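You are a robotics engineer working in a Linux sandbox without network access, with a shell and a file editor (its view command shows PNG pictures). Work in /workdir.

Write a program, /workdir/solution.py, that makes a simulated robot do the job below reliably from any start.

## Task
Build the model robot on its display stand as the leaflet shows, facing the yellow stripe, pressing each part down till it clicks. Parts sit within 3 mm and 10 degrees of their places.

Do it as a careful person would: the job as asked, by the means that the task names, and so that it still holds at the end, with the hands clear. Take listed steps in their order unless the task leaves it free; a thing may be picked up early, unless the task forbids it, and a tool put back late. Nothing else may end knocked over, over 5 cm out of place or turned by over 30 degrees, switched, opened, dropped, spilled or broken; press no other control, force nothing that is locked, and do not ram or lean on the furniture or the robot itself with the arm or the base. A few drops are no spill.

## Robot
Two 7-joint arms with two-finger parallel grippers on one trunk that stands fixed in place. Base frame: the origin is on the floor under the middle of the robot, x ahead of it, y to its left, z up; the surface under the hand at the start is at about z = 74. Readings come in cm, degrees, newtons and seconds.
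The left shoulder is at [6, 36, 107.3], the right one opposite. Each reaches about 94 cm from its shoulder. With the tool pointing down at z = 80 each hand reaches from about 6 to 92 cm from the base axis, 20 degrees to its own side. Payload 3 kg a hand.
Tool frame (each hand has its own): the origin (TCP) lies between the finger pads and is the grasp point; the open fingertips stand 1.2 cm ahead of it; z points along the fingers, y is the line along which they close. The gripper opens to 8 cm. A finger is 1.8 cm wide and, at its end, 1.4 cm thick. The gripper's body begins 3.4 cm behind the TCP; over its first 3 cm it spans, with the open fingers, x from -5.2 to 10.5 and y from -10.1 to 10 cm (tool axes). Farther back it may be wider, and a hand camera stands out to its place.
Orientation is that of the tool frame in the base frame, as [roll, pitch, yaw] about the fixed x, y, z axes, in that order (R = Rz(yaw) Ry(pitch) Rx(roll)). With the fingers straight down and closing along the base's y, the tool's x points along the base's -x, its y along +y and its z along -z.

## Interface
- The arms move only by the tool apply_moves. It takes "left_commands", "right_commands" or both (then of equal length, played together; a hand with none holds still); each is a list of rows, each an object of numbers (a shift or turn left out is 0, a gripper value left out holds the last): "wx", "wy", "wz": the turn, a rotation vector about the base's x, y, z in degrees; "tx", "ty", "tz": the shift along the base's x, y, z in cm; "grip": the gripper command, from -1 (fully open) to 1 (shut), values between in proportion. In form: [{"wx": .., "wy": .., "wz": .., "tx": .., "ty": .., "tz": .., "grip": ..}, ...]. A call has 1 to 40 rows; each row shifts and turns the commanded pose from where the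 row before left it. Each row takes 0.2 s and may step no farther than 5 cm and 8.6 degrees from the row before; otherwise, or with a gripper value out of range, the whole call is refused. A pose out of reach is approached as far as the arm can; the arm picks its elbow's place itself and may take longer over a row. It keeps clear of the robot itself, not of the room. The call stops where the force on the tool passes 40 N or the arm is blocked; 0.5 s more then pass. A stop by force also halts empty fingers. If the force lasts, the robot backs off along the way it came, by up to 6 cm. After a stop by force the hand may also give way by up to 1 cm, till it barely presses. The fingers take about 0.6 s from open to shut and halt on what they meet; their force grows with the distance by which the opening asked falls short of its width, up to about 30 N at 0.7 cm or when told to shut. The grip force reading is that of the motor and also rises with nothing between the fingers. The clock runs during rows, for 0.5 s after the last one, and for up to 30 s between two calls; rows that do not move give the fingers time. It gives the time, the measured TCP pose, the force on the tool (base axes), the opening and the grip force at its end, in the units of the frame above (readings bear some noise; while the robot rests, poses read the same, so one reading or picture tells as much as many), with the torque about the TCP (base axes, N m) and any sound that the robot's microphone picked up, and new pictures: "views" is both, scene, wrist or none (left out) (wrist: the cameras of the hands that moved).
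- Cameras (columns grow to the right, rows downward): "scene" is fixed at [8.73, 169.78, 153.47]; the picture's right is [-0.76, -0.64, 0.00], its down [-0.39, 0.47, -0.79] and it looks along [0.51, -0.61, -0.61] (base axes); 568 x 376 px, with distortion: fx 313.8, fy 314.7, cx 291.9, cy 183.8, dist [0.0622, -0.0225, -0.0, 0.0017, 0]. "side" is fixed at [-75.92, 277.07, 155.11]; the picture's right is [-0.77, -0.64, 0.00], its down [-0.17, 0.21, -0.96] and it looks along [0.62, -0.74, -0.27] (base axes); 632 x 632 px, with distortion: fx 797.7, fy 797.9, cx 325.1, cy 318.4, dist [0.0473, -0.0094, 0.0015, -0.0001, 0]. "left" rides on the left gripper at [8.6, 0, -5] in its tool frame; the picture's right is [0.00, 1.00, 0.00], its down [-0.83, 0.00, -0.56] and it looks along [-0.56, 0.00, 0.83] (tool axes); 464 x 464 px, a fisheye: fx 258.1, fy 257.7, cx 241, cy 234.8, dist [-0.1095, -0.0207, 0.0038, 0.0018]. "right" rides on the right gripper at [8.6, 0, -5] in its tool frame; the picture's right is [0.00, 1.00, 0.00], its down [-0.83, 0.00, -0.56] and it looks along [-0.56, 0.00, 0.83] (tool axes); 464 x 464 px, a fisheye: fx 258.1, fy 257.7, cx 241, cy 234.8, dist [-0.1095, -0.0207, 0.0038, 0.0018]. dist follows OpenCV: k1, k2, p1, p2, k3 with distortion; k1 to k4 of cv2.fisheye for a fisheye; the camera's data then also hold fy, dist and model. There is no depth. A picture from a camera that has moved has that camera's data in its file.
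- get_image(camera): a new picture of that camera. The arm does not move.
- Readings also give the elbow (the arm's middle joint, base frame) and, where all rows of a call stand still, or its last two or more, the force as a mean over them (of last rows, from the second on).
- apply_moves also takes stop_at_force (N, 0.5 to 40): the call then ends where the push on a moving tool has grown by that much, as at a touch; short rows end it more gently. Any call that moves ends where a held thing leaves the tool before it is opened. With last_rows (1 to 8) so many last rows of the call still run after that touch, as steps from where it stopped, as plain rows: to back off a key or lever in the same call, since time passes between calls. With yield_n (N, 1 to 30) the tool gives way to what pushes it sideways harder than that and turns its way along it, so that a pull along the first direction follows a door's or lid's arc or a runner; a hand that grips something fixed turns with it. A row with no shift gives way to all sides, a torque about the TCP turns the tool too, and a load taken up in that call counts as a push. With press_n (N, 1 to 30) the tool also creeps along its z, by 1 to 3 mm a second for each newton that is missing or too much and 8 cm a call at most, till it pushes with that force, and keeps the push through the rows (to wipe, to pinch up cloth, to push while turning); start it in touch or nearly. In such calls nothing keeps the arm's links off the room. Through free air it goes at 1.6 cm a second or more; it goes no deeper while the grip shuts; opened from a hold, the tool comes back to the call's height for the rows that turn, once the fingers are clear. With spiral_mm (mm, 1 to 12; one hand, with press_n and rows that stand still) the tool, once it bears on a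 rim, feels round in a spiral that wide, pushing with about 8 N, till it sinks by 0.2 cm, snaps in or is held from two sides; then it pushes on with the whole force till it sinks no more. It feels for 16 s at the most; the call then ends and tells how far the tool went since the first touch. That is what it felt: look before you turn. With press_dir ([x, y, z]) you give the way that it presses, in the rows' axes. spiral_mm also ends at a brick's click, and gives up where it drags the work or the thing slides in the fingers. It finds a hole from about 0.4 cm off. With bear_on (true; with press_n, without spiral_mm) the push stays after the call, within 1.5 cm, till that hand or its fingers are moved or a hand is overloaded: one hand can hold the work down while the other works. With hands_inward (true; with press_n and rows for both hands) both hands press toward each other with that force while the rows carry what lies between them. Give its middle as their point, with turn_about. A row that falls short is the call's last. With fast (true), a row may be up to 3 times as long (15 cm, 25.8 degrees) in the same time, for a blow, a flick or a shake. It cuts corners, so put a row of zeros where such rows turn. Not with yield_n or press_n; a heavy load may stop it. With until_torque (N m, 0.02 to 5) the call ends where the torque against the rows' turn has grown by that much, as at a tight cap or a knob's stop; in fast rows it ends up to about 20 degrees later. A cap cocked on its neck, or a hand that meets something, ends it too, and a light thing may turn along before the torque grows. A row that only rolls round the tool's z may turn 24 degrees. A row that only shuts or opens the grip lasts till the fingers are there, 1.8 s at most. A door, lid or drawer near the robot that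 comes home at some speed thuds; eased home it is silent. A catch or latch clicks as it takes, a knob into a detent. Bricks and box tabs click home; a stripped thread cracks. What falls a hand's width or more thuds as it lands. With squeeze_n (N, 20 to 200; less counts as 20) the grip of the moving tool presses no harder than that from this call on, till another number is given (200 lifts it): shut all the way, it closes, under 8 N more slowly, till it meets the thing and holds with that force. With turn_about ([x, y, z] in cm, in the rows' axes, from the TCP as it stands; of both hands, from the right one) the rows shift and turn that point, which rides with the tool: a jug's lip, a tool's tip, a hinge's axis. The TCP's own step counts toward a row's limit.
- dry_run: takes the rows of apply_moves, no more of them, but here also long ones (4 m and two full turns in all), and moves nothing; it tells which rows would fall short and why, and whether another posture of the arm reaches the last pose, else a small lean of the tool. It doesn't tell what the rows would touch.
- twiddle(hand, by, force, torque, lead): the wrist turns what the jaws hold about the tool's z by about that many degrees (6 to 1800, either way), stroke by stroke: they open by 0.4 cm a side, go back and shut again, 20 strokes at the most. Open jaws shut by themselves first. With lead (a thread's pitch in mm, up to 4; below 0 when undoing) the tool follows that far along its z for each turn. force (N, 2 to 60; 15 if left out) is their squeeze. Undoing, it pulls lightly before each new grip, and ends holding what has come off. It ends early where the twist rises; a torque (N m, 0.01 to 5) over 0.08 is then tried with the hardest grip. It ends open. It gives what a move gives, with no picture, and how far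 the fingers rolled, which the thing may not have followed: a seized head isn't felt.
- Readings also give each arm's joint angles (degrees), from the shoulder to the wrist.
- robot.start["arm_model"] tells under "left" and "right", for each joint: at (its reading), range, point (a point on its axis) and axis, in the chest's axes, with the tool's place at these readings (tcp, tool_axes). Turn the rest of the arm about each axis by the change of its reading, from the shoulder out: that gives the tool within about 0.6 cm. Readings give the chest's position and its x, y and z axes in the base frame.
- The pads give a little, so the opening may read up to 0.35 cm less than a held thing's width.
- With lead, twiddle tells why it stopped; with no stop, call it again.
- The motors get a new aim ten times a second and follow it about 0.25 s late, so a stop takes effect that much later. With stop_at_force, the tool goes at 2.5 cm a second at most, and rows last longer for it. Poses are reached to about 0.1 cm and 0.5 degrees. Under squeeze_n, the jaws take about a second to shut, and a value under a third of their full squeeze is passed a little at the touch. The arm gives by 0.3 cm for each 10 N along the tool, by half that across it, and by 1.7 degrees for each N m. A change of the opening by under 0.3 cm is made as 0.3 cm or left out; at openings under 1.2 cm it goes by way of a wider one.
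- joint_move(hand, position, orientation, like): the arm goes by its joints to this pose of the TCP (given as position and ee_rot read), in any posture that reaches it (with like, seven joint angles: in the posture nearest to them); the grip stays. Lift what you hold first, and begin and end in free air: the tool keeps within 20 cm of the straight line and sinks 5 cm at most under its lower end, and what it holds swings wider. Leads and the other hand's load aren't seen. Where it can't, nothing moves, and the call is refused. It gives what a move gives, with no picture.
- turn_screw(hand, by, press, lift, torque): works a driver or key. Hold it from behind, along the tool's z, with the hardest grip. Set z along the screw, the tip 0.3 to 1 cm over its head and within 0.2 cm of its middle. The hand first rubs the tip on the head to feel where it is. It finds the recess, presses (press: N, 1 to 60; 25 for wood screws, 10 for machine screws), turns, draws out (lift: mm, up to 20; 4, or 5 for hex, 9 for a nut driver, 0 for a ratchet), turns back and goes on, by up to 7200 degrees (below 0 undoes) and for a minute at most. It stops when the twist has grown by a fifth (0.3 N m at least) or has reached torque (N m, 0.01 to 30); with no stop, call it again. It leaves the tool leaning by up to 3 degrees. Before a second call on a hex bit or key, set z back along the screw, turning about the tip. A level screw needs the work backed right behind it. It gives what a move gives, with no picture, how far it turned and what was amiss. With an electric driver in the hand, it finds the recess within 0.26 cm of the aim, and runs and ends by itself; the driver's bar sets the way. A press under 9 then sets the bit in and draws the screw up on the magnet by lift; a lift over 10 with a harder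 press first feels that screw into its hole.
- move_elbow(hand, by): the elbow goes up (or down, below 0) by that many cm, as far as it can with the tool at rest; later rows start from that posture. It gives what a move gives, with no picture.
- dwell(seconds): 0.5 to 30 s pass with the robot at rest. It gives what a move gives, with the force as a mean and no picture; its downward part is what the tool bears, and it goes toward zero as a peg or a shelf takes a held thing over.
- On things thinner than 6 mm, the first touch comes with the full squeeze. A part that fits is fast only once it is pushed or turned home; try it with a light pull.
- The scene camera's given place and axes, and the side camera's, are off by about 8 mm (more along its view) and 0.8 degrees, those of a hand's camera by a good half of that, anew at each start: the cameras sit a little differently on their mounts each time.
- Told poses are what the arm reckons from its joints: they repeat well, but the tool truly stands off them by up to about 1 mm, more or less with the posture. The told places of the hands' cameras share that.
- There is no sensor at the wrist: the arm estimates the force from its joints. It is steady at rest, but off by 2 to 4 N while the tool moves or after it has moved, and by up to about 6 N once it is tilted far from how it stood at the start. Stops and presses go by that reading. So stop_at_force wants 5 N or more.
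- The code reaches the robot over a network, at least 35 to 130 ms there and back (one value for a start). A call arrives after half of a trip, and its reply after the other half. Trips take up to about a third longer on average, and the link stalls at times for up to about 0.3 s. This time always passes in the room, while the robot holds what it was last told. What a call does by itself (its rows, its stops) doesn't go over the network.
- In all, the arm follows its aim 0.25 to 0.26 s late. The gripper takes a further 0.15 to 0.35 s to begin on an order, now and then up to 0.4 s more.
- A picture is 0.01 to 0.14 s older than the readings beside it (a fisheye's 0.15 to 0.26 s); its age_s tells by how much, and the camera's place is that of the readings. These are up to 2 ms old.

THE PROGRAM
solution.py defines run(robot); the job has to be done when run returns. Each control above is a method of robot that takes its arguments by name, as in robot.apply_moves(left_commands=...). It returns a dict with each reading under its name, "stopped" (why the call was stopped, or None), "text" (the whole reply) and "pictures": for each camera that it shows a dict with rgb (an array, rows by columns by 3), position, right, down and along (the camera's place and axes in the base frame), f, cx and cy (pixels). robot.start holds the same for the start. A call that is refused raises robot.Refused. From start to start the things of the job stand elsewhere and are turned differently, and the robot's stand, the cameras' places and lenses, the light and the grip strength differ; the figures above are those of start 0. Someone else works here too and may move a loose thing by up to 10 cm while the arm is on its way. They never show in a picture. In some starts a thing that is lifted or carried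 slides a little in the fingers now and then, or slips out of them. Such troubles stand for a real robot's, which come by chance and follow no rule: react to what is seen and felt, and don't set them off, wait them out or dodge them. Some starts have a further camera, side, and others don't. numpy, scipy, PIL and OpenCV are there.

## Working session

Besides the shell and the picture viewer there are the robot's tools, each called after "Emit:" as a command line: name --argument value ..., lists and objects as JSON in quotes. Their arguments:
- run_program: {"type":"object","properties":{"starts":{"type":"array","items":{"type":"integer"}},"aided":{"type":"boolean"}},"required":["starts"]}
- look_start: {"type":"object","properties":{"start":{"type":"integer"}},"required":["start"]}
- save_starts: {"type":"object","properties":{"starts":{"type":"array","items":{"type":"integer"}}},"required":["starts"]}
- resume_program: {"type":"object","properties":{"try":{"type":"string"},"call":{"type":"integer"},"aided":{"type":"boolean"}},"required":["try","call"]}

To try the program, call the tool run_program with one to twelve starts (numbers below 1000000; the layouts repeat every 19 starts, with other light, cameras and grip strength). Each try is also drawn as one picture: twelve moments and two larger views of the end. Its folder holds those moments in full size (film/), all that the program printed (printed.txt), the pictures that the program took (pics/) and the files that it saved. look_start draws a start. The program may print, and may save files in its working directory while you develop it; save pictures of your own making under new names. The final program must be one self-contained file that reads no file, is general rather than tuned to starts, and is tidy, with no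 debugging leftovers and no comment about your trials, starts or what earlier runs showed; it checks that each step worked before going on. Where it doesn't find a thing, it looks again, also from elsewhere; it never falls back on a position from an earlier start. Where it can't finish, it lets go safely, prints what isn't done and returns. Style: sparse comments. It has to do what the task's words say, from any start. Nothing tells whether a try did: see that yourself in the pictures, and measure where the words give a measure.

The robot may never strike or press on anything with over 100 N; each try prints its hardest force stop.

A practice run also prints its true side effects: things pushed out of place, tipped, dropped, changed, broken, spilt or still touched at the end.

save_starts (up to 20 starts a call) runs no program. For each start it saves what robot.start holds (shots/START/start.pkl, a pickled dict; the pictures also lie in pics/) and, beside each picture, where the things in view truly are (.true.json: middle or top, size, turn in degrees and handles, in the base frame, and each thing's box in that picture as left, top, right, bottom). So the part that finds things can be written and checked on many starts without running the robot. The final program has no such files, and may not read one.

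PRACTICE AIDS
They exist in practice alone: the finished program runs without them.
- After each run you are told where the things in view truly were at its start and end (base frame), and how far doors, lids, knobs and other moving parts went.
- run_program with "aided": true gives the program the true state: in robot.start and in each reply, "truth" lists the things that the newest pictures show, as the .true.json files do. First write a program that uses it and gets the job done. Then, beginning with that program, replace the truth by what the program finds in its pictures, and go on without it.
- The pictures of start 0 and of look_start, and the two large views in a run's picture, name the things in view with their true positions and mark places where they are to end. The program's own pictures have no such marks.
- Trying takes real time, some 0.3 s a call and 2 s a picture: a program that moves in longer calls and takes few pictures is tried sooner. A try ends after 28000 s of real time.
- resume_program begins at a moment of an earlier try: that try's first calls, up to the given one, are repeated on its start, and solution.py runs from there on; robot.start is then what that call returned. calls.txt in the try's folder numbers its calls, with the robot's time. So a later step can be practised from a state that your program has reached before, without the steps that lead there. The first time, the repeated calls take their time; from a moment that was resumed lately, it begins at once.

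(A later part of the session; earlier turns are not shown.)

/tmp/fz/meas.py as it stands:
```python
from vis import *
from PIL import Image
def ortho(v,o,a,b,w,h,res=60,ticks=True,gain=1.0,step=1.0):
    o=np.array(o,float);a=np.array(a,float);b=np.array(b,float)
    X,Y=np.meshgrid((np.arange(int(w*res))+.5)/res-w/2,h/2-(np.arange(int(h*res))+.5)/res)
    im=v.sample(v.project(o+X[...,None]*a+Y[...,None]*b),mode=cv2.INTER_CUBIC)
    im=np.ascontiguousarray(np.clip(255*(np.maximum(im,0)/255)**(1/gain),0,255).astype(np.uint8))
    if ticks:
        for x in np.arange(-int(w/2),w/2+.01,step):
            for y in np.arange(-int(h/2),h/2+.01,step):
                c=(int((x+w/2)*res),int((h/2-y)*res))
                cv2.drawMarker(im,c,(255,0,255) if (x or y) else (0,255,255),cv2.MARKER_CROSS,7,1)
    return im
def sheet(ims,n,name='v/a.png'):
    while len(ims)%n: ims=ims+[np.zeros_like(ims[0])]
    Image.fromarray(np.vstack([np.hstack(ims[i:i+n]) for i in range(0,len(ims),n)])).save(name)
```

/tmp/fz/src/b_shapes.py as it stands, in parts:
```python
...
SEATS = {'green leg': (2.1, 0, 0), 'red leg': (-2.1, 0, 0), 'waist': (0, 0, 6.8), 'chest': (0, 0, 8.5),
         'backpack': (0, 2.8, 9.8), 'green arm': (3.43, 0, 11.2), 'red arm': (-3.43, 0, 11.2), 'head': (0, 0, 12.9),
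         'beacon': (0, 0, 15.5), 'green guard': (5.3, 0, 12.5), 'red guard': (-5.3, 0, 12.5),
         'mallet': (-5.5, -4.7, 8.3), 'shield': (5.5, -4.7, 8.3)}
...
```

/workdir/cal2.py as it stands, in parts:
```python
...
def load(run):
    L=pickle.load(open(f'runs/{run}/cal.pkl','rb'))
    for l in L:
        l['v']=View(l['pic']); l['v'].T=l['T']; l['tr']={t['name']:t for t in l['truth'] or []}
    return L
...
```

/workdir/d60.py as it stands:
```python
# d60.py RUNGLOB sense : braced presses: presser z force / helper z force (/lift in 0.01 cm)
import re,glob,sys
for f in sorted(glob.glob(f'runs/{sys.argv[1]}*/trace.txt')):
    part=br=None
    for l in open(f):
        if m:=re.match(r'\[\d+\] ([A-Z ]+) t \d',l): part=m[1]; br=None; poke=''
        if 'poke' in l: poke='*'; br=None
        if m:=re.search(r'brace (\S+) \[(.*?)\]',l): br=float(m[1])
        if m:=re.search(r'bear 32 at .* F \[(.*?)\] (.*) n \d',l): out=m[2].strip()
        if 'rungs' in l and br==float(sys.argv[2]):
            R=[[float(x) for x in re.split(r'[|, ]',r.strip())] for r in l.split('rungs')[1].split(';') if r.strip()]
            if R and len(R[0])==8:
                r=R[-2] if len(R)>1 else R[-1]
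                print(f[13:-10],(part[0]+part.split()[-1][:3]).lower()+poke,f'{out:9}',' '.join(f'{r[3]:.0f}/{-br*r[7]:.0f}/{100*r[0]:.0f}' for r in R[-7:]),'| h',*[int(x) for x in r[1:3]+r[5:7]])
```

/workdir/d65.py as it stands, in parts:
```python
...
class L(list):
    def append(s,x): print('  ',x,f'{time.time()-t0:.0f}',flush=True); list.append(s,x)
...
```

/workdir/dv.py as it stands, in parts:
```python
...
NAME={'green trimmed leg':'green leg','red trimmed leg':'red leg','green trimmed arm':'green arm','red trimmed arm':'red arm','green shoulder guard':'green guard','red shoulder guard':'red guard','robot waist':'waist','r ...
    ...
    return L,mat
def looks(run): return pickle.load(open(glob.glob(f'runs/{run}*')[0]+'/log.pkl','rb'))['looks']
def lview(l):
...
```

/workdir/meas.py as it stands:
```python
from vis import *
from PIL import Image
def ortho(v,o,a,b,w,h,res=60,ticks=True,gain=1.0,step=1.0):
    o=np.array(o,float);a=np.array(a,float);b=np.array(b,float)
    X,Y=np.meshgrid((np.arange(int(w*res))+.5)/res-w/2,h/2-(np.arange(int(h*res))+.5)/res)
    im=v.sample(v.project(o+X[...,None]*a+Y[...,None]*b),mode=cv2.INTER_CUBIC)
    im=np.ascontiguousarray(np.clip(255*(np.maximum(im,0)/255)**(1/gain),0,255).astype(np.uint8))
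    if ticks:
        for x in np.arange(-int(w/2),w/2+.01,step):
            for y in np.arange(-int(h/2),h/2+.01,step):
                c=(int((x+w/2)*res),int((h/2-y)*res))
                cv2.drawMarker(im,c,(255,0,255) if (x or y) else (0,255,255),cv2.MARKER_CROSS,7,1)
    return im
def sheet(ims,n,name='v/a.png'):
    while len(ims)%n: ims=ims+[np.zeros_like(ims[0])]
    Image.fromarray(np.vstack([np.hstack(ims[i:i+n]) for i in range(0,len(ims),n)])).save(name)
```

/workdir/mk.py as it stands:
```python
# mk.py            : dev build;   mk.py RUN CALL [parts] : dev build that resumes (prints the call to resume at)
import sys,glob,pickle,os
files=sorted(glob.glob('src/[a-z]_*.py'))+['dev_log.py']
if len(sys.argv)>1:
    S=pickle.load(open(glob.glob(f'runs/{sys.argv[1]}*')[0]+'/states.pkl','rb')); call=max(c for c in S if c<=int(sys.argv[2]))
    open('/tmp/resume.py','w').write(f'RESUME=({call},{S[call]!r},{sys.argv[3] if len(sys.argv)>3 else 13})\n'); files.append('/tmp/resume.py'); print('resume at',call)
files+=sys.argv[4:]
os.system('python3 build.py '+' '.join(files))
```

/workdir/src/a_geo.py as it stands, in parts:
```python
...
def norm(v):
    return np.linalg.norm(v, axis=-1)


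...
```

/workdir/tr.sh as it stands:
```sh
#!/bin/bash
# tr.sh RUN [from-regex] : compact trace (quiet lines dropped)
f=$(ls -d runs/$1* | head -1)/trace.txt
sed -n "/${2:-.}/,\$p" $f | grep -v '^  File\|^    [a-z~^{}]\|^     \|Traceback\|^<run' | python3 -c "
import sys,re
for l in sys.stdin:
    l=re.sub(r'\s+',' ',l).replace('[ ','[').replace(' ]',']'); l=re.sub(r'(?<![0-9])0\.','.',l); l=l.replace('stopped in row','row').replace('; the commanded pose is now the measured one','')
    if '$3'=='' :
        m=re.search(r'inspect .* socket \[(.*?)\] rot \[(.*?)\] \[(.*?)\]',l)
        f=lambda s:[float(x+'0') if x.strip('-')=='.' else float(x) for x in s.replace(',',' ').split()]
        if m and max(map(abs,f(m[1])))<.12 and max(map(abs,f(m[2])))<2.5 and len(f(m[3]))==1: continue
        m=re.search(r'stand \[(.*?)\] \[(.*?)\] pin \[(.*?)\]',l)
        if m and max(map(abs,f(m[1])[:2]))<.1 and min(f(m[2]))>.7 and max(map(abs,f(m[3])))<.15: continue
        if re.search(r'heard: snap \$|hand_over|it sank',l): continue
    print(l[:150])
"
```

Emit:
resume_program --try "023_start109" --call 640

```text
start 109: the program ran to its end; ended at 1084 s after 6 calls; force stops 0; side effects: none; picture: runs/026_start109/film.png
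truly, at the start (base frame, cm): red trimmed leg middle [40.7, -2.3, 76.4], turned 161.0 degrees; green trimmed leg middle [44.5, -11.8, 76.3], turned -83.0 degrees; robot waist middle [51.7, 19.2, 76.0], turned 66.0 degrees; robot chest middle [59.5, 29.6, 77.3], turned -138.0 degrees; robot backpack middle [44.1, 34.8, 75.8], turned -144.0 degrees; red trimmed arm middle [54.6, 9.3, 76.7], turned 136.0 degrees; red shoulder guard middle [46.7, 10.7, 75.6], turned 13.0 degrees; green trimmed arm middle [53.3, -39.9, 76.2], turned -140.0 degrees; green shoulder guard middle [40.6, -29.2, 75.3], turned 90.0 degrees; robot head middle [62.4, -23.9, 76.4], turned -100.0 degrees; yellow beacon middle [46.3, -36.6, 75.6], turned 32.0 degrees; robot shield middle [55.0, -45.9, 75.9], turned -140.0 degrees; robot mallet middle [45.3, -42.7, 75.6], turned -95.0 degrees; calculator clear button middle [69.1, 14.1, 75.6], slid to -0.0 (shut 0.0, open 0.2); calculator one button middle [71.6, 14.1, 75.6], slid to -0.0 (shut 0.0, open 0.2); five hundred yen coin middle [70.5, 23.1, 74.5], turned 0.0 degrees
truly, at the end (base frame, cm): red trimmed leg middle [56.5, -2.6, 80.0], turned -90.0 degrees; green trimmed leg middle [56.5, -7.2, 80.0], turned -90.0 degrees; robot waist middle [57.0, -4.9, 84.2], turned -90.0 degrees; robot chest middle [57.9, -4.9, 87.3], turned -90.0 degrees; robot backpack middle [59.9, -4.9, 88.3], turned -89.0 degrees; red trimmed arm middle [54.9, -0.3, 86.1], turned -90.0 degrees; red shoulder guard middle [46.7, 10.7, 75.6], turned 13.0 degrees; green trimmed arm middle [55.0, -9.6, 86.1], turned -89.0 degrees; green shoulder guard middle [40.6, -29.2, 75.3], turned 90.0 degrees; robot head middle [57.1, -4.9, 90.7], turned -90.0 degrees;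 yellow beacon middle [57.1, -4.9, 92.7], turned -153.0 degrees; robot shield middle [55.0, -45.9, 75.9], turned -140.0 degrees; robot mallet middle [45.4, -42.7, 75.6], turned -95.0 degrees; wind-up radio crank middle [61.3, 47.8, 83.9], turned to -0.0 degrees (shut 0.0, open 360.0); spares drawer middle [53.1, -75.4, 102.4], slid to 0.0 (shut 0.0, open 9.5); wind-up radio mode switch middle [57.8, 48.5, 77.1], slid to 0.0 (shut 0.0, open 1.6)
truly, parts that move: calculator clear button slides from 0 (shut) to 2 (open) mm: -0 at the start, -0 to -0 on the way, -0 at the end; calculator one button slides from 0 (shut) to 2 (open) mm: -0 at the start, -0 to -0 on the way, -0 at the end; calculator plus button slides from 0 (shut) to 2 (open) mm: -0 at the start, -0 to -0 on the way, -0 at the end; wind-up radio crank turns from 0 (shut) to 360 (open) degrees: -0 at the start, -0 to -0 on the way, -0 at the end; wind-up radio mode switch slides from 0 (shut) to 16 (open) mm: 0 at the start, 0 to 0 on the way, 0 at the end; spares drawer slides from 0 (shut) to 95 (open) mm: 0 at the start, 0 to 0 on the way, 0 at the end
9 [ 42.89  -5.62 108.89] every row is in reach
apply_moves [ 147.3   81.7  -80.4  159.    51.1  -16.7 -136.2] [ 42.88  -5.57 108.85] None
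joint_move [  55.   -16.4    2.4  156.3 -116.5   69.7  -34.7] [ 42.88  -5.6  108.9 ] None
36 [ 42.89 -45.62 102.89] every row is in reach
apply_moves [ 38.  -40.8 -50.  150.2 -33.9  63.3  12.6] [ 42.8  -45.47 102.96] None
joint_move [-13.8 -26.8  -0.4 152.3  -0.5  54.3 -13.9] [ 42.78 -45.43 102.97] None
FAILED SystemError()
built 10 calls 646 pictures 0 cpu 104 min 2 MB 190
```

```bash
cd /workdir && export OMP_NUM_THREADS=1 && cat d20.py; python3 d60.py 023 1 | cut -c1-200; python3 d60.py 023 -1 | cut -c1-160 | grep -v ' snap *$' | head -30; grep -c poke runs/023*/trace.txt | tr '\n' ' '
```

```text
from dv import *
L=looks(sys.argv[1]); names=['stand']+list(SEATS); last=None
print('     ',' '.join(f'{n[:6] if " " not in n else n[0]+n.split()[1][:4]:>6}' for n in names))
for k,l in enumerate(L):
    if not l['built'] or not l['truth']: continue
    tr={NAME.get(t['name'],t['name']):t for t in l['truth']}
    row=[(f"{tr[n]['centre'][2]:.1f}"+(f"/{tr[n]['tilt']}" if tr[n].get('tilt') else '') if n in tr and n in ('stand',)+l['built'] else '') for n in names]
    if last is None or any(a and a!=b for a,b in zip(row,last)):
        print(f"{l['call']:5}",' '.join(f'{a:>6}' for a in row))
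    last=[a or b for a,b in zip(row,last or row)]
t105 rgua snap      7/1/-1 8/4/-0 9/7/1 11/9/0 12/10/0 14/12/-1 16/12/-11 | h -4 -2 1 0
t105 mmal snap      7/3/-0 10/7/2 14/9/1 16/13/2 17/14/3 20/16/3 22/17/-8 | h -4 2 1 0
t105 sshi snap      5/-0/0 5/0/0 7/3/-1 8/4/-2 12/8/-2 13/10/-3 13/13/-9 | h -3 0 1 0
t106 rgua snap      7/2/-2 8/2/-2 10/4/-4 11/8/-4 14/8/-9 | h -3 0 2 1
t106 mmal snap      9/6/2 12/8/1 14/11/2 15/14/4 17/14/3 19/16/3 18/17/0 | h -3 2 1 0
t106 sshi snap      13/13/1 14/14/0 16/14/-2 17/16/-5 18/17/-6 21/19/-8 21/20/-9 | h -5 2 2 0
t108 rgua snap      7/4/-0 10/8/0 12/10/-1 14/13/-1 16/15/-3 18/16/-4 18/16/-10 | h -4 -2 2 0
t108 mmal snap      12/10/1 14/13/3 15/14/3 16/16/3 19/17/1 21/17/0 23/20/-7 | h -5 2 2 0
t108 sshi snap      10/8/-0 11/9/-1 12/11/-7 15/12/-7 15/14/-8 16/15/-9 19/16/-14 | h -3 3 3 0
t110 ggua snap      6/2/-0 9/5/-0 11/8/-0 12/10/-0 14/12/-2 17/15/-2 19/16/-11 | h -2 3 0 -2
t110 rgua snap      7/1/-2 10/5/-3 12/9/-2 14/14/-1 15/16/-1 17/14/-3 18/14/-12 | h -3 -3 1 1
t110 mmal snap      7/3/0 8/5/0 11/9/1 16/11/0 18/15/1 20/17/0 21/17/-7 | h -4 2 1 0
t110 sshi snap      8/4/-1 10/7/-1 13/9/-4 14/11/-5 17/14/-9 18/15/-12 21/17/-13 | h -2 3 1 -1
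t111 rgua snap, pop 12/8/-5 13/10/-5 14/10/-6 16/13/-6 18/14/-6 19/14/-7 20/16/-17 | h -4 -1 3 0
t111 mmal snap      9/7/2 12/9/1 13/13/4 15/15/4 16/16/3 18/16/2 20/16/-9 | h -2 2 2 2
t111 sshi* snap      10/7/2 12/11/5 13/12/6 15/13/5 16/15/4 17/15/3 19/19/-7 | h -2 2 2 -1
t112 ggua snap      10/8/2 11/9/1 15/12/-0 16/14/0 18/16/-1 20/16/-3 21/17/-11 | h -3 1 2 0
t112 mmal snap      7/6/1 9/8/1 13/10/-0 15/13/1 17/15/1 19/16/1 22/18/-8 | h -5 0 2 1
t112 sshi snap      11/9/1 12/10/-2 13/12/-4 15/14/-6 17/15/-7 19/16/-9 22/19/-11 | h -4 3 2 -1
t113 mmal snap      12/6/3 13/12/6 15/14/6 18/15/4 18/16/4 21/18/1 20/17/-9 | h -4 4 1 2
t113 sshi snap      9/6/-1 11/8/-1 12/10/-1 15/12/-1 18/14/-6 18/15/-7 20/16/-12 | h -6 3 3 -1
t95 rgua snap      9/7/-3 12/9/-5 14/11/-5 16/14/-5 17/16/-6 19/17/-8 20/17/-13 | h -5 -4 3 0
t95 mmal snap      6/0/0 6/2/1 8/4/-0 11/8/2 14/10/0 17/14/2 17/16/-4 | h -2 1 0 1
t95 sshi snap      6/3/1 8/4/-1 9/8/-1 12/10/-2 13/11/-3 15/14/-3 17/15/-8 | h -5 0 2 0
t96 ggua snap      7/2/-1 9/4/-2 11/8/-2 14/11/-3 16/15/-2 18/16/-3 19/15/-12 | h -4 2 2 0
t96 mmal snap      5/0/0 8/3/-0 11/5/-0 15/10/1 16/14/-4 | h -3 3 2 1
t96 sshi snap      8/2/-1 8/3/-1 10/7/-1 12/8/-2 14/11/-2 18/14/-4 20/16/-13 | h -3 3 2 0
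t97 mmal snap      8/4/1 9/7/-1 12/9/0 15/11/-2 17/14/-1 18/15/-2 20/18/-9 | h -2 2 0 0
t97 sshi snap      6/2/0 8/3/0 10/7/0 11/9/-1 14/10/-1 15/13/-3 16/15/-9 | h -4 2 2 -1
t98 rgua snap      11/9/-1 13/11/-1 16/12/-1 17/12/-1 19/15/-1 20/16/-2 21/18/-10 | h -3 0 -3 -2
t98 mmal snap      12/13/6 14/15/6 15/16/6 17/16/5 18/17/4 20/18/3 22/18/-6 | h -2 2 2 2
t98 sshi snap      9/8/1 10/9/1 14/11/-1 15/14/-1 16/15/-3 18/15/-4 18/16/-10 | h -6 2 3 2
t105 garm snap      8/5/-0 10/5/-0 12/7/-1 14/8/-1 16/11/-2 17/12/-3 17/14/-13 | h -4 -2 0 0
t105 rarm snap      8/2/-1 12/5/-2 14/5/-2 15/7/-2 17/7/-3 19/9/-3 20/9/-9 | h -2 0 -1 0
t105 ggua snap      5/0/0 6/2/-1 9/5/-2 10/6/-2 12/8/-5 14/9/-5 16/12/-15 | h -2 -2 0 0
t106 garm snap      8/4/0 8/6/-0 11/6/-1 14/7/-4 14/8/-4 14/11/-6 15/13/-14 | h 0 0 2 -2
t106 rarm snap      11/5/-1 12/5/-1 14/7/-1 15/7/-1 18/9/-2 20/9/-3 20/11/-10 | h -6 0 0 -1
t106 ggua snap      9/-1/-1 9/0/-1 9/3/-1 9/5/-1 10/6/-2 11/8/-2 12/8/-11 | h -3 0 -2 0
t108 garm snap      6/0/0 6/2/0 7/4/0 9/4/-1 11/6/-2 11/8/-3 12/10/-10 | h -2 1 0 0
t108 rarm snap, pop 7/2/0 9/1/-1 10/4/-1 14/4/-2 15/5/-2 16/5/-3 16/8/-13 | h -2 1 -1 1
t108 ggua snap      9/4/-2 12/6/-4 12/6/-4 12/6/-4 13/8/-5 15/9/-5 15/11/-12 | h -3 0 0 0
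t109 garm snap      12/12/-3 14/12/-4 14/12/-4 17/14/-5 17/14/-6 19/16/-7 20/16/-17 | h -2 -4 0 -1
t109 rarm snap, pop 7/-0/0 9/1/-1 12/3/-2 13/3/-2 15/6/-3 16/7/-11 | h -2 1 0 1
t110 garm snap      6/0/0 6/2/0 9/5/-2 10/7/-2 12/7/-4 15/9/-5 16/11/-14 | h -1 0 0 0
t110 rarm snap      8/0/-0 8/0/-0 8/2/0 9/3/-1 12/4/-1 13/5/-2 14/6/-7 | h -1 0 0 0
t111 garm snap      14/12/-6 14/13/-6 17/13/-6 16/13/-7 18/13/-7 18/13/-7 19/15/-14 | h -2 0 0 -3
t111 rarm snap      6/1/-0 8/1/-1 10/3/-1 11/4/-1 12/5/-2 14/7/-2 14/7/-10 | h -1 0 -1 0
t111 ggua snap      8/3/-1 9/4/-2 10/6/-2 12/8/-3 13/9/-4 14/9/-7 16/10/-14 | h -4 0 1 0
t112 rarm snap      9/2/-1 11/3/-1 13/5/-1 14/5/-2 15/7/-2 17/8/-3 19/8/-10 | h -2 -1 0 0
t112 rgua snap      7/2/-1 9/5/-1 10/7/-1 14/8/-2 15/9/-3 16/11/-4 17/11/-11 | h -1 0 0 0
t113 garm snap      6/-1/0 6/1/0 7/4/-1 9/6/-1 11/6/-2 12/7/-3 14/9/-11 | h 1 1 -2 1
t113 rarm snap      10/3/2 12/5/1 13/5/1 14/6/0 16/6/0 18/8/-1 18/9/-11 | h -3 2 -1 -1
t113 ggua snap      11/7/-1 12/9/0 14/11/0 15/11/0 18/13/-1 18/14/-1 21/14/-9 | h -2 -2 0 0
t113 rgua snap      9/6/-1 10/6/-1 12/8/-2 13/10/-2 14/12/-2 16/12/-2 18/12/-9 | h -4 3 0 1
t95 garm snap      14/12/-1 15/12/-3 15/14/-3 17/14/-4 18/14/-5 18/16/-5 19/16/-13 | h -2 1 -1 0
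t95 rarm snap      9/2/-4 11/4/-4 12/6/-4 14/6/-4 16/6/-5 17/8/-5 18/10/-13 | h -1 0 0 1
t95 ggua snap      7/4/-1 9/6/-1 12/8/-2 14/10/-2 15/12/-3 17/12/-4 19/16/-9 | h -2 -2 -2 0
t96 garm snap      8/5/0 10/7/-1 12/9/-1 14/9/1 18/10/1 19/12/-0 19/15/-12 | h -4 -1 0 0
t96 rarm snap      8/-0/-1 8/2/-1 10/3/-1 11/5/-1 15/5/-2 16/7/-10 | h -2 2 0 0
t96 rgua snap      14/9/-2 15/11/-2 17/11/-2 19/13/-3 21/15/-3 23/16/-4 24/18/-14 | h -4 3 0 0
t97 garm snap      10/6/-1 12/8/-1 14/9/-2 14/10/-2 17/12/-3 18/14/-4 19/15/-13 | h -2 -2 -1 0
t97 rarm snap      9/3/-1 12/4/-2 13/6/-2 15/6/-2 16/8/-2 18/8/-3 20/9/-10 | h -2 0 0 0
runs/023_start105/trace.txt:0 runs/023_start106/trace.txt:0 runs/023_start108/trace.txt:0 runs/023_start109/trace.txt:0 runs/023_start110/trace.txt:0 runs/023_start111/trace.txt:1 runs/023_start112/trace.txt:0 runs/023_start113/trace.txt:0 runs/023_start95/trace.txt:0 runs/023_start96/trace.txt:0 runs/023_start97/trace.txt:0 runs/023_start98/trace.txt:0 
```

```bash
cd /workdir && export OMP_NUM_THREADS=1 && cat > d69.py <<'E'
from dv import *
# last true heights, and moves of loose parts
for r in sorted(glob.glob('runs/'+sys.argv[1]+'*')):
    L=pickle.load(open(r+'/log.pkl','rb'))['looks']; tr={}; mv=[]
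    for i,l in enumerate(L):
        for t in l['truth'] or ():
            n=NAME.get(t['name'],t['name'])
            if n in tr and n in SEATS and l['built'] is not None and n not in l['built'] and not any(l['load'].values()) and norm(np.subtract(t['centre'],tr[n]))>1 and tr[n][2]<78: mv.append((l['call'],n,round(float(norm(np.subtract(t['centre'],tr[n]))),1)))
            tr[n]=t.get('centre')
    print(r[9:],[round(tr[n][2]-z,2) for n,z in zip(SEATS,(80,80,84.2,87.3,88.35,86.1,86.1,90.7,92.7,89.5,89.5,87.3,84.5))],mv)
E
python3 d69.py 023
```

```text
start105 [0.0, 0.0, 0.0, 0.0, -0.05, 0.0, 0.0, 0.0, 0.0, 0.0, 0.0, 0.0, 1.5] [(294, 'backpack', 6.3)]
start106 [0.0, 0.0, 0.0, 0.0, 0.05, 0.0, 0.0, 0.0, 0.0, 0.0, 0.0, 0.0, 1.5] [(62, 'red arm', 9.4)]
start108 [0.0, 0.0, 0.0, 0.0, -0.05, 0.0, 0.0, 0.0, 0.0, 0.0, 0.0, 0.0, 1.6] []
start109 [0.0, 0.0, 0.0, 0.0, -0.05, 0.0, 0.0, 0.1, 1.5, -14.2, -13.9, -11.7, -8.6] []
start110 [0.0, 0.0, 0.0, 0.0, -0.05, 0.0, 0.0, 0.0, 0.0, 0.0, 0.0, 0.0, 1.6] []
start111 [0.0, 0.0, 0.0, 0.0, 0.05, 0.1, 0.1, 0.1, 0.0, 0.1, 0.1, 0.1, 0.2] []
start112 [0.0, 0.0, 0.0, 0.0, -0.05, 0.0, 0.0, 0.0, 0.0, 0.0, 0.0, 0.0, 1.6] [(280, 'backpack', 7.1)]
start113 [0.0, 0.0, 0.0, 0.0, 0.05, 0.0, 0.0, 0.0, 0.0, 0.0, 0.0, 0.0, 1.5] []
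start95 [0.0, 0.0, 0.0, 0.0, 0.05, 0.0, 0.0, 0.0, 0.0, 0.0, 0.0, 0.0, 1.6] [(307, 'backpack', 9.5)]
start96 [0.0, 0.0, 0.0, 0.0, 0.05, 0.0, 0.0, 0.1, 0.0, 0.0, 0.0, 0.0, 1.5] [(123, 'chest', 6.9)]
start97 [0.0, 0.0, 0.0, 0.0, -0.05, 0.0, 0.0, 0.0, 0.0, 0.0, 0.0, 0.0, 1.5] []
start98 [0.0, 0.0, 0.0, 0.0, -0.05, 0.0, 0.0, 0.0, 0.0, 0.0, 0.0, 0.0, 1.6] []
```

```bash
cd /workdir && export OMP_NUM_THREADS=1 && grep -A4 'pop' runs/023_start108/trace.txt runs/023_start109/trace.txt | grep -v rungs | cut -c1-140; ./tr.sh 023_start111 'RED GUARD' | head -60; python3 d20.py 023_start111
```

```text
runs/023_start108/trace.txt:[489]     heard: snap, pop
runs/023_start108/trace.txt:[489]    bear 32 at [0.08 0.03 0.02] F [-1.  0. 16.] snap, pop n 8
runs/023_start108/trace.txt-[490]     heard: snap
runs/023_start108/trace.txt-[494] HEAD t 768 cpu 110
runs/023_start108/trace.txt-[504]   search [79, 80] head missing [] best 0.93 off {'head': 0.1} 2s
--
runs/023_start109/trace.txt:[489]     heard: snap, pop
runs/023_start109/trace.txt:[489]    bear 32 at [0.07 0.02 0.01] F [-2.  1. 16.] snap, pop n 6
runs/023_start109/trace.txt-[490]     heard: snap
runs/023_start109/trace.txt-[494] HEAD t 814 cpu 123
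runs/023_start109/trace.txt-[504]   search [79, 80] head missing [] best 0.89 off {'head': 0.0} 2s
[732] RED GUARD t 1118 cpu 122 
[741] search [98, 99] red guard missing [] best 1.22 off {'red guard': .1} 1s 
[751] seized right close y [.21 . 1.76] [-.3 -. -1.] w 2.94 2.97 like [1.2] 
[753] plan right seat 3.7 tilt 14 2s 
[760] elbow left 21 -> 8 tool [.08 .1] 1s 
[761] brace 1.0 [-7.08 . 5.83] [1. -. -.2] .6 look 102 off 8 
[762] stand [.1 .01 .14] [.89] pin [-.07 -.05 .02] 
[776] bear 4 at [-.01 .01 .23] F [2. . 5.] n 10 
[789] heard: snap, pop 
[789] bear 32 at [-.11 .1 .06] F [-3. 1. 20.] snap, pop n 10 
[789] rungs -.01|1,0,6 .12|-0,-0,-0 ; -.02|2,0,7 .17|-1,-0,-2 ; -.05|0,0,10 .18|0,-0,-4 ; -.05|-0,0,12 .20|1,-0,-8 ; -.05|-1,0,13 .21|1,0,-10 ; -.06|-
[794] MALLET t 1231 cpu 133 
[804] search [105, 106] mallet missing [] best .92 off {'mallet': .1} 1s 
[808] elbow right 30 -> 8 tool [.03 .1] 1s 
[812] seized right close y [.9 . .06] [-.9 -. .5] w 1.36 1.36 like [.89] 
[814] plan right pass 8.7 tilt 60 7s 
[825] seized left close x [. . 5.5] [. -. -1.] w 1.56 1.54 like [1.09] 
[832] plan left seat 1.9 tilt 0 7s 
[839] brace 1.0 [-6.05 -6.03 5.88] [.3 1. -.1] .9 look 114 off 1 
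[863] bear 4 at [.04 .06 .17] F [. 1. 6.] n 16 
[877] bear 32 at [.06 .09 .08] F [-3. 3. 20.] snap n 11 
[877] rungs .00|0,1,6 .11|1,1,0 ; .00|0,1,6 .09|1,1,0 ; -.00|0,1,6 .20|1,1,-1 ; -.00|0,-0,7 .21|2,2,-3 ; .02|-2,1,9 .24|2,2,-7 ; .01|-2,1,12 .24|2,2,-
[882] SHIELD t 1403 cpu 166 
[892] search [117, 118] shield missing [] best 1.19 off {'shield': .0} 2s 
[899] seized right close z [. .5 .69] [-. -1. .] w 1.38 1.34 like [1.09] 
[901] plan right lay 28.7 tilt 1 6s 
[901] lay 
[917] search [122, 123] shield missing [] best 1.22 off {'shield': .1} 2s 
[925] seized left close x [. .5 .5] [. -1. .] w 1.54 1.56 like [1.22] 
[927] inspect left [125] socket [. -.02 .05] rot [-.3 4.1 -.] [.97, .96, .95, .96, .57, .65, .94, .83] 
[927] plan left pass 18.5 tilt 60 2s 
[930] elbow left 59 -> 18 tool [.03 .] 2s 
[931] inspect left [126] socket [-.29 .08 .11] rot [1.1 2.3 -1.6] [.5, .29, .51, .52, .23, .33, .4, .37] 
[931] plan left pass 18.1 tilt 60 3s 
[934] elbow left 18 -> 18 tool [.01 .] 1s 
[935] inspect left [127] socket [-.02 .05 -.03] rot [-.2 .2 .1] [.55, .3, .55, .54, .2, .32, .51] 
[939] elbow right 72 -> 54 tool [.04 .1] 1s 
[941] inspect left [128, 129] socket [.02 -.01 -.11] rot [.8 -4.3 -.4] [.55, .31, .34, .6, .13, -.0, .14] 
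[944] seized right close y [-. -1.3 3.25] [. . -1.] w .4 .44 like [.14] 
[948] inspect right [130, 131] socket [-.01 . .24] rot [-. 4.8 2.3] [.69, .76, .48, .46, .28, .23, .11, .61] 
[950] plan right seat 12.5 tilt 5 2s 
[954] stand [-.12 .07 .11] [.85] pin [-.05 -.03 .05] 
[968] bear 4 at [.01 .02 .71] F [-2. -1. 5.] n 6 
[988] bear 4 at [.06 -.02 .16] F [-3. -1. 6.] n 16 
[997] sits True [.86] 
[997] poke 
[1007] elbow right 16 -> 16 tool [.01 .1] 1s 
[1008] brace 1.0 [6.72 -3.77 5.52] [-1. -.3 -.2] 1.6 look 136 off 16 
[1021] bear 4 at [6.52 -4.34 11.58] F [. . 6.] n 10 
[1037] bear 32 at [6.53 -4.27 11.51] F [-5. 5. 19.] snap n 13 
[1037] rungs .01|0,-0,5 .13|-0,-1,1 ; .01|0,-0,6 .22|-0,0,-0 ; .01|0,-0,6 .23|-1,0,-0 ; .01|-0,0,6 .27|1,0,-2 ; .01|-1,1,7 .28|1,0,-4 ; .01|-1,1,9 .37
       stand   gleg   rleg  waist  chest backpa   garm   rarm   head beacon  gguar  rguar mallet shield
  127   75.8   80.0                                                                                    
  195          80.0   80.0                                                                             
  242   75.8   80.0   80.0   84.2                                                                      
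  293          80.0   80.0   84.2   87.3                                                               
  364          80.0   80.0   84.2   87.3 88.4/2                                                        
  445          80.0   80.0   84.2   87.3 88.4/2   86.1                                                 
  524          80.0   80.0   84.2   87.3 88.4/1   86.1   86.1                                          
  594          80.0   80.0   84.2   87.3 88.4/1   86.1   86.1 90.8/1                                   
  649   75.8   80.0   80.0   84.2   87.3 88.4/1   86.1   86.1   90.7   92.7                            
  738          80.0   80.0   84.2   87.3 88.4/1   86.1   86.1   90.7   92.7   89.5                     
  801   75.8   80.0   80.0   84.2   87.3   88.4   86.2   86.2   90.8   92.8   89.6   89.6              
  889   75.8   80.0   80.0   84.2   87.3   88.4   86.2   86.2   90.8   92.7   89.6   89.6   87.4       
  994   75.8   80.0   80.0   84.2   87.3   88.4   86.2   86.2   90.8   92.7   89.6   89.6   87.4   84.7
```

```bash
cd /workdir && export OMP_NUM_THREADS=1 && (timeout 500 python3 fake.py 023_start109 > /tmp/f1.txt 2>&1 & timeout 500 python3 fake.py 023_start106 > /tmp/f2.txt 2>&1; wait); cat /tmp/f1.txt; echo; cat /tmp/f2.txt; python3 mk.py; rm -rf src_bak4; cp -r src src_bak4
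```

```text
green leg hand_over [r] 4s 271 | red leg [r] 3s 204 | waist e [r] 3s 202 | chest [l] 2s 144 | backpack hand_over [r] 5s 287 | green arm [rv] 17s 267 | red arm hand_over e [lv] 16s 419 | head [r] 2s 156 | beacon lay [l] 34s 305 | green guard e [l^] 10s 343 | red guard e [r^] poke:waist [l] 15s 439 | mallet hand_over e [l^] 33s 394 | shield hand_over [l^] 11s 394 | {}

green leg hand_over [r] 5s 287 | red leg hand_over [r] 10s 278 | waist e [r] 3s 218 | chest [l] 2s 150 | backpack hand_over e [r] 5s 259 | green arm [rv] 8s 307 | red arm hand_over [lv] 7s 346 | head lay [r] 5s 327 | beacon lay [r] 34s 274 | green guard [rv] 7s 233 | red guard e [r^] poke:waist [r] 10s 385 | mallet lay hand_over [l^] 64s 519 | shield hand_over [l^] 11s 404 | {}
2467 lines
```

Emit:
run_program --starts '[114,115,116,117,118,119,120,121,122,123,124,125]' --aided true

```text
start 114: the program ran to its end; ended at 1701 s after 1002 calls; force stops 0; side effects: none; picture: runs/027_start114/film.png
truly, at the start (base frame, cm): red trimmed leg middle [65.3, 12.2, 76.4], turned 19.0 degrees; green trimmed leg middle [62.1, -36.5, 76.3], turned -95.0 degrees; robot waist middle [63.6, 20.7, 76.0], turned -170.0 degrees; robot chest middle [66.9, 31.1, 77.3], turned 91.0 degrees; robot backpack middle [71.8, 40.7, 75.8], turned -78.0 degrees; red trimmed arm middle [51.7, 1.8, 76.7], turned 107.0 degrees; red shoulder guard middle [50.6, 34.2, 75.4], turned -64.0 degrees; green trimmed arm middle [74.8, -33.4, 75.9], turned -7.0 degrees; green shoulder guard middle [71.9, -14.4, 75.6], turned -109.0 degrees; robot head middle [50.4, -24.4, 76.1], turned -23.0 degrees; yellow beacon middle [74.9, -25.0, 75.5], turned -22.0 degrees; robot shield middle [64.0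, -30.0, 75.9], turned 102.0 degrees; robot mallet middle [57.4, -37.7, 75.6], turned 41.0 degrees; calculator clear button middle [79.1, 19.0, 75.6], slid to -0.0 (shut 0.0, open 0.2); calculator zero button middle [79.1, 16.3, 75.6], slid to -0.0 (shut 0.0, open 0.2); five hundred yen coin middle [80.5, 28.1, 74.5], turned 0.0 degrees
truly, at the end (base frame, cm): red trimmed leg middle [66.6, 2.3, 80.0], turned -90.0 degrees; green trimmed leg middle [66.6, -2.3, 80.0], turned -90.0 degrees; robot waist middle [67.2, 0.0, 84.2], turned -90.0 degrees; robot chest middle [68.0, 0.1, 87.3], turned -89.0 degrees; robot backpack middle [70.1, 0.1, 88.4], turned -90.0 degrees; red trimmed arm middle [65.0, 4.7, 86.1], turned -89.0 degrees; red shoulder guard middle [67.2, 5.3, 89.5], turned -89.0 degrees; green trimmed arm middle [65.1, -4.6, 86.1], turned -90.0 degrees; green shoulder guard middle [67.3, -5.3, 89.5], turned -89.0 degrees; robot head middle [67.3, 0.0, 90.7], turned -89.0 degrees; yellow beacon middle [67.2, 0.0, 92.7], turned 160.0 degrees; robot shield middle [62.2, -5.5, 84.5], turned -88.0 degrees; robot mallet middle [62.5, 5.5, 87.3], turned -90.0 degrees; spares drawer middle [63.1, -70.4, 102.4], slid to 0.0 (shut 0.0, open 9.5); washers drawer middle [63.1, -70.4, 108.3], slid to 0.0 (shut 0.0, open 9.5); wind-up radio crank middle [70.5, 58.6, 83.9], turned to -0.0 degrees (shut 0.0, open 360.0)
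truly, parts that move: calculator clear button slides from 0 (shut) to 2 (open) mm: -0 at the start, -0 to -0 on the way, -0 at the end; calculator zero button slides from 0 (shut) to 2 (open) mm: -0 at the start, -0 to -0 on the way, -0 at the end; spares drawer slides from 0 (shut) to 95 (open) mm: 0 at the start, 0 to 0 on the way, 0 at the end; washers drawer slides from 0 (shut) to 95 (open) mm: 0 at the start, 0 to 0 on the way, 0 at the end; calculator plus button slides from 0 (shut) to 2 (open) mm: -0 at the start, -0 to -0 on the way, -0 at the end; calculator equals button slides from 0 (shut) to 2 (open) mm: -0 at the start, -0 to -0 on the way, -0 at the end; wind-up radio crank turns from 0 (shut) to 360 (open) degrees: -0 at the start, -0 to -0 on the way, -0 at the end; top desk drawer slides from 0 (shut) to 364 (open) mm: 0 at the start, 0 to 0 on the way, 0 at the end
All parts are on the model.
built 13 calls 1002 pictures 140 cpu 295 min 44 MB 260

start 115: the program ran to its end; ended at 1822 s after 1023 calls; force stops 0; side effects: none; picture: runs/027_start115/film.png
truly, at the start (base frame, cm): red trimmed leg middle [46.2, 24.5, 76.4], turned -105.0 degrees; green trimmed leg middle [52.6, -3.0, 76.3], turned -10.0 degrees; robot waist middle [66.4, 22.3, 76.0], turned -96.0 degrees; robot chest middle [55.3, 18.5, 77.3], turned -156.0 degrees; robot backpack middle [51.2, 44.0, 75.8], turned 23.0 degrees; red trimmed arm middle [48.1, 9.5, 76.7], turned 98.0 degrees; red shoulder guard middle [57.0, 36.3, 75.6], turned 27.0 degrees; green trimmed arm middle [56.8, -11.3, 76.2], turned 171.0 degrees; green shoulder guard middle [46.1, -17.1, 75.5], turned 105.0 degrees; robot head middle [67.9, -30.2, 76.4], turned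 97.0 degrees; yellow beacon middle [69.4, -20.6, 75.5], turned 56.0 degrees; robot shield middle [46.4, -25.7, 75.9], turned 128.0 degrees; robot mallet middle [49.1, -35.1, 75.6], turned -140.0 degrees; robot leaflet middle [82.9, -18.0, 87.3], turned -90.0 degrees; blue craft board middle [58.5, 5.0, 76.2], turned -90.0 degrees; display stand middle [62.0, 5.0, 75.8], turned -90.0 degrees
truly, at the end (base frame, cm): red trimmed leg middle [61.6, 7.3, 80.0], turned -90.0 degrees; green trimmed leg middle [61.6, 2.7, 80.0], turned -90.0 degrees; robot waist middle [62.1, 5.0, 84.2], turned -90.0 degrees; robot chest middle [62.9, 5.0, 87.3], turned -90.0 degrees; robot backpack middle [65.0, 5.0, 88.4], turned -89.0 degrees; red trimmed arm middle [60.0, 9.7, 86.1], turned -90.0 degrees; red shoulder guard middle [62.2, 10.3, 89.5], turned 90.0 degrees; green trimmed arm middle [60.0, 0.3, 86.1], turned -90.0 degrees; green shoulder guard middle [62.2, -0.3, 89.5], turned -90.0 degrees; robot head middle [62.2, 5.0, 90.7], turned -90.0 degrees; yellow beacon middle [62.2, 5.0, 92.7], turned 27.0 degrees; robot shield middle [57.1, -0.5, 84.5], turned -89.0 degrees; robot mallet middle [57.5, 10.5, 87.3], turned -90.0 degrees; wind-up radio crank middle [66.4, 62.0, 83.9], turned to -0.0 degrees (shut 0.0, open 360.0); spares drawer middle [58.1, -65.4, 102.4], slid to 0.0 (shut 0.0, open 9.5); washers drawer middle [58.1, -65.4, 108.3], slid to 0.0 (shut 0.0, open 9.5)
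truly, parts that move: spares drawer slides from 0 (shut) to 95 (open) mm: 0 at the start, 0 to 0 on the way, 0 at the end; washers drawer slides from 0 (shut) to 95 (open) mm: 0 at the start, 0 to 0 on the way, 0 at the end; cells drawer slides from 0 (shut) to 95 (open) mm: -0 at the start, -0 to -0 on the way, -0 at the end; calculator plus button slides from 0 (shut) to 2 (open) mm: -0 at the start, -0 to -0 on the way, -0 at the end; calculator clear button slides from 0 (shut) to 2 (open) mm: -0 at the start, -0 to -0 on the way, -0 at the end; calculator zero button slides from 0 (shut) to 2 (open) mm: -0 at the start, -0 to -0 on the way, -0 at the end; calculator equals button slides from 0 (shut) to 2 (open) mm: -0 at the start, -0 to -0 on the way, -0 at the end; wind-up radio crank turns from 0 (shut) to 360 (open) degrees: -0 at the start, -0 to -0 on the way, -0 at the end
All parts are on the model.
built 13 calls 1023 pictures 151 cpu 332 min 45 MB 269

start 116: the program ran to its end; ended at 1662 s after 1004 calls; force stops 0; side effects: none; picture: runs/027_start116/film.png
truly, at the start (base frame, cm): red trimmed leg middle [64.3, 17.6, 76.4], turned -72.0 degrees; green trimmed leg middle [72.4, -23.6, 76.3], turned 70.0 degrees; robot waist middle [61.2, 26.5, 76.0], turned 133.0 degrees; robot chest middle [74.4, 15.3, 77.3], turned -53.0 degrees; robot backpack middle [61.0, 40.5, 75.8], turned 118.0 degrees; red trimmed arm middle [57.2, 5.1, 76.7], turned 101.0 degrees; red shoulder guard middle [76.1, 34.9, 75.6], turned 81.0 degrees; green trimmed arm middle [72.6, -15.7, 76.2], turned 84.0 degrees; green shoulder guard middle [76.4, -44.5, 75.4], turned -117.0 degrees; robot head middle [62.1, -36.7, 76.4], turned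 173.0 degrees; yellow beacon middle [82.3, -33.5, 74.8], turned -16.0 degrees; robot shield middle [75.1, -31.5, 75.9], turned 81.0 degrees; robot mallet middle [60.8, -10.4, 75.6], turned -85.0 degrees; calculator clear button middle [84.1, 19.1, 75.6], slid to -0.0 (shut 0.0, open 0.2); calculator zero button middle [84.1, 16.4, 75.6], slid to -0.0 (shut 0.0, open 0.2); blue craft board middle [68.5, 0.0, 76.2], turned -90.0 degrees
truly, at the end (base frame, cm): red trimmed leg middle [71.6, 2.3, 80.0], turned -90.0 degrees; green trimmed leg middle [71.6, -2.3, 80.0], turned -90.0 degrees; robot waist middle [72.1, 0.0, 84.2], turned -90.0 degrees; robot chest middle [72.9, 0.0, 87.3], turned -90.0 degrees; robot backpack middle [75.0, 0.0, 88.4], turned -90.0 degrees; red trimmed arm middle [70.0, 4.6, 86.1], turned -90.0 degrees; red shoulder guard middle [72.2, 5.3, 89.5], turned -90.0 degrees; green trimmed arm middle [70.0, -4.7, 86.1], turned -90.0 degrees; green shoulder guard middle [72.2, -5.3, 89.5], turned 90.0 degrees; robot head middle [72.2, 0.0, 90.7], turned -90.0 degrees; yellow beacon middle [72.2, 0.0, 92.7], turned 159.0 degrees; robot shield middle [67.1, -5.6, 84.5], turned -90.0 degrees; robot mallet middle [67.5, 5.4, 87.3], turned -90.0 degrees; wind-up radio crank middle [76.1, 56.6, 83.9], turned to -0.0 degrees (shut 0.0, open 360.0); spares drawer middle [68.1, -70.4, 102.4], slid to 0.0 (shut 0.0, open 9.5); washers drawer middle [68.1, -70.4, 108.3], slid to 0.0 (shut 0.0, open 9.5)
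truly, parts that move: calculator clear button slides from 0 (shut) to 2 (open) mm: -0 at the start, -0 to -0 on the way, -0 at the end; calculator zero button slides from 0 (shut) to 2 (open) mm: -0 at the start, -0 to -0 on the way, -0 at the end; spares drawer slides from 0 (shut) to 95 (open) mm: 0 at the start, 0 to 0 on the way, 0 at the end; washers drawer slides from 0 (shut) to 95 (open) mm: 0 at the start, 0 to 0 on the way, 0 at the end; cells drawer slides from 0 (shut) to 95 (open) mm: -0 at the start, -0 to -0 on the way, -0 at the end; calculator plus button slides from 0 (shut) to 2 (open) mm: -0 at the start, -0 to -0 on the way, -0 at the end; calculator equals button slides from 0 (shut) to 2 (open) mm: -0 at the start, -0 to -0 on the way, -0 at the end; wind-up radio crank turns from 0 (shut) to 360 (open) degrees: -0 at the start, -0 to -0 on the way, -0 at the end
All parts are on the model.
built 13 calls 1004 pictures 143 cpu 236 min 41 MB 289

start 117: the program ran to its end; ended at 1951 s after 1074 calls; force stops 0; side effects: none; picture: runs/027_start117/film.png
truly, at the start (base frame, cm): red trimmed leg middle [58.0, -2.7, 76.4], turned -139.0 degrees; green trimmed leg middle [78.1, -36.2, 76.3], turned -129.0 degrees; robot waist middle [65.1, 7.8, 76.0], turned 161.0 degrees; robot chest middle [74.7, 15.1, 77.3], turned -86.0 degrees; robot backpack middle [58.4, 32.0, 75.8], turned -154.0 degrees; red trimmed arm middle [78.3, 4.3, 76.7], turned 47.0 degrees; red shoulder guard middle [61.7, 20.1, 75.6], turned 17.0 degrees; green trimmed arm middle [62.7, -32.5, 76.2], turned -108.0 degrees; green shoulder guard middle [69.5, -28.7, 75.6], turned 174.0 degrees; robot head middle [67.7, -52.8, 76.4], turned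 109.0 degrees; yellow beacon middle [67.4, -46.3, 75.5], turned -12.0 degrees; robot shield middle [67.8, -38.7, 75.9], turned -145.0 degrees; robot mallet middle [69.6, -21.5, 75.6], turned 89.0 degrees; spares drawer middle [68.1, -80.4, 102.4], slid to 0.0 (shut 0.0, open 9.5); washers drawer middle [68.1, -80.4, 108.3], slid to 0.0 (shut 0.0, open 9.5); cells drawer middle [68.1, -80.4, 114.2], slid to -0.0 (shut 0.0, open 9.5)
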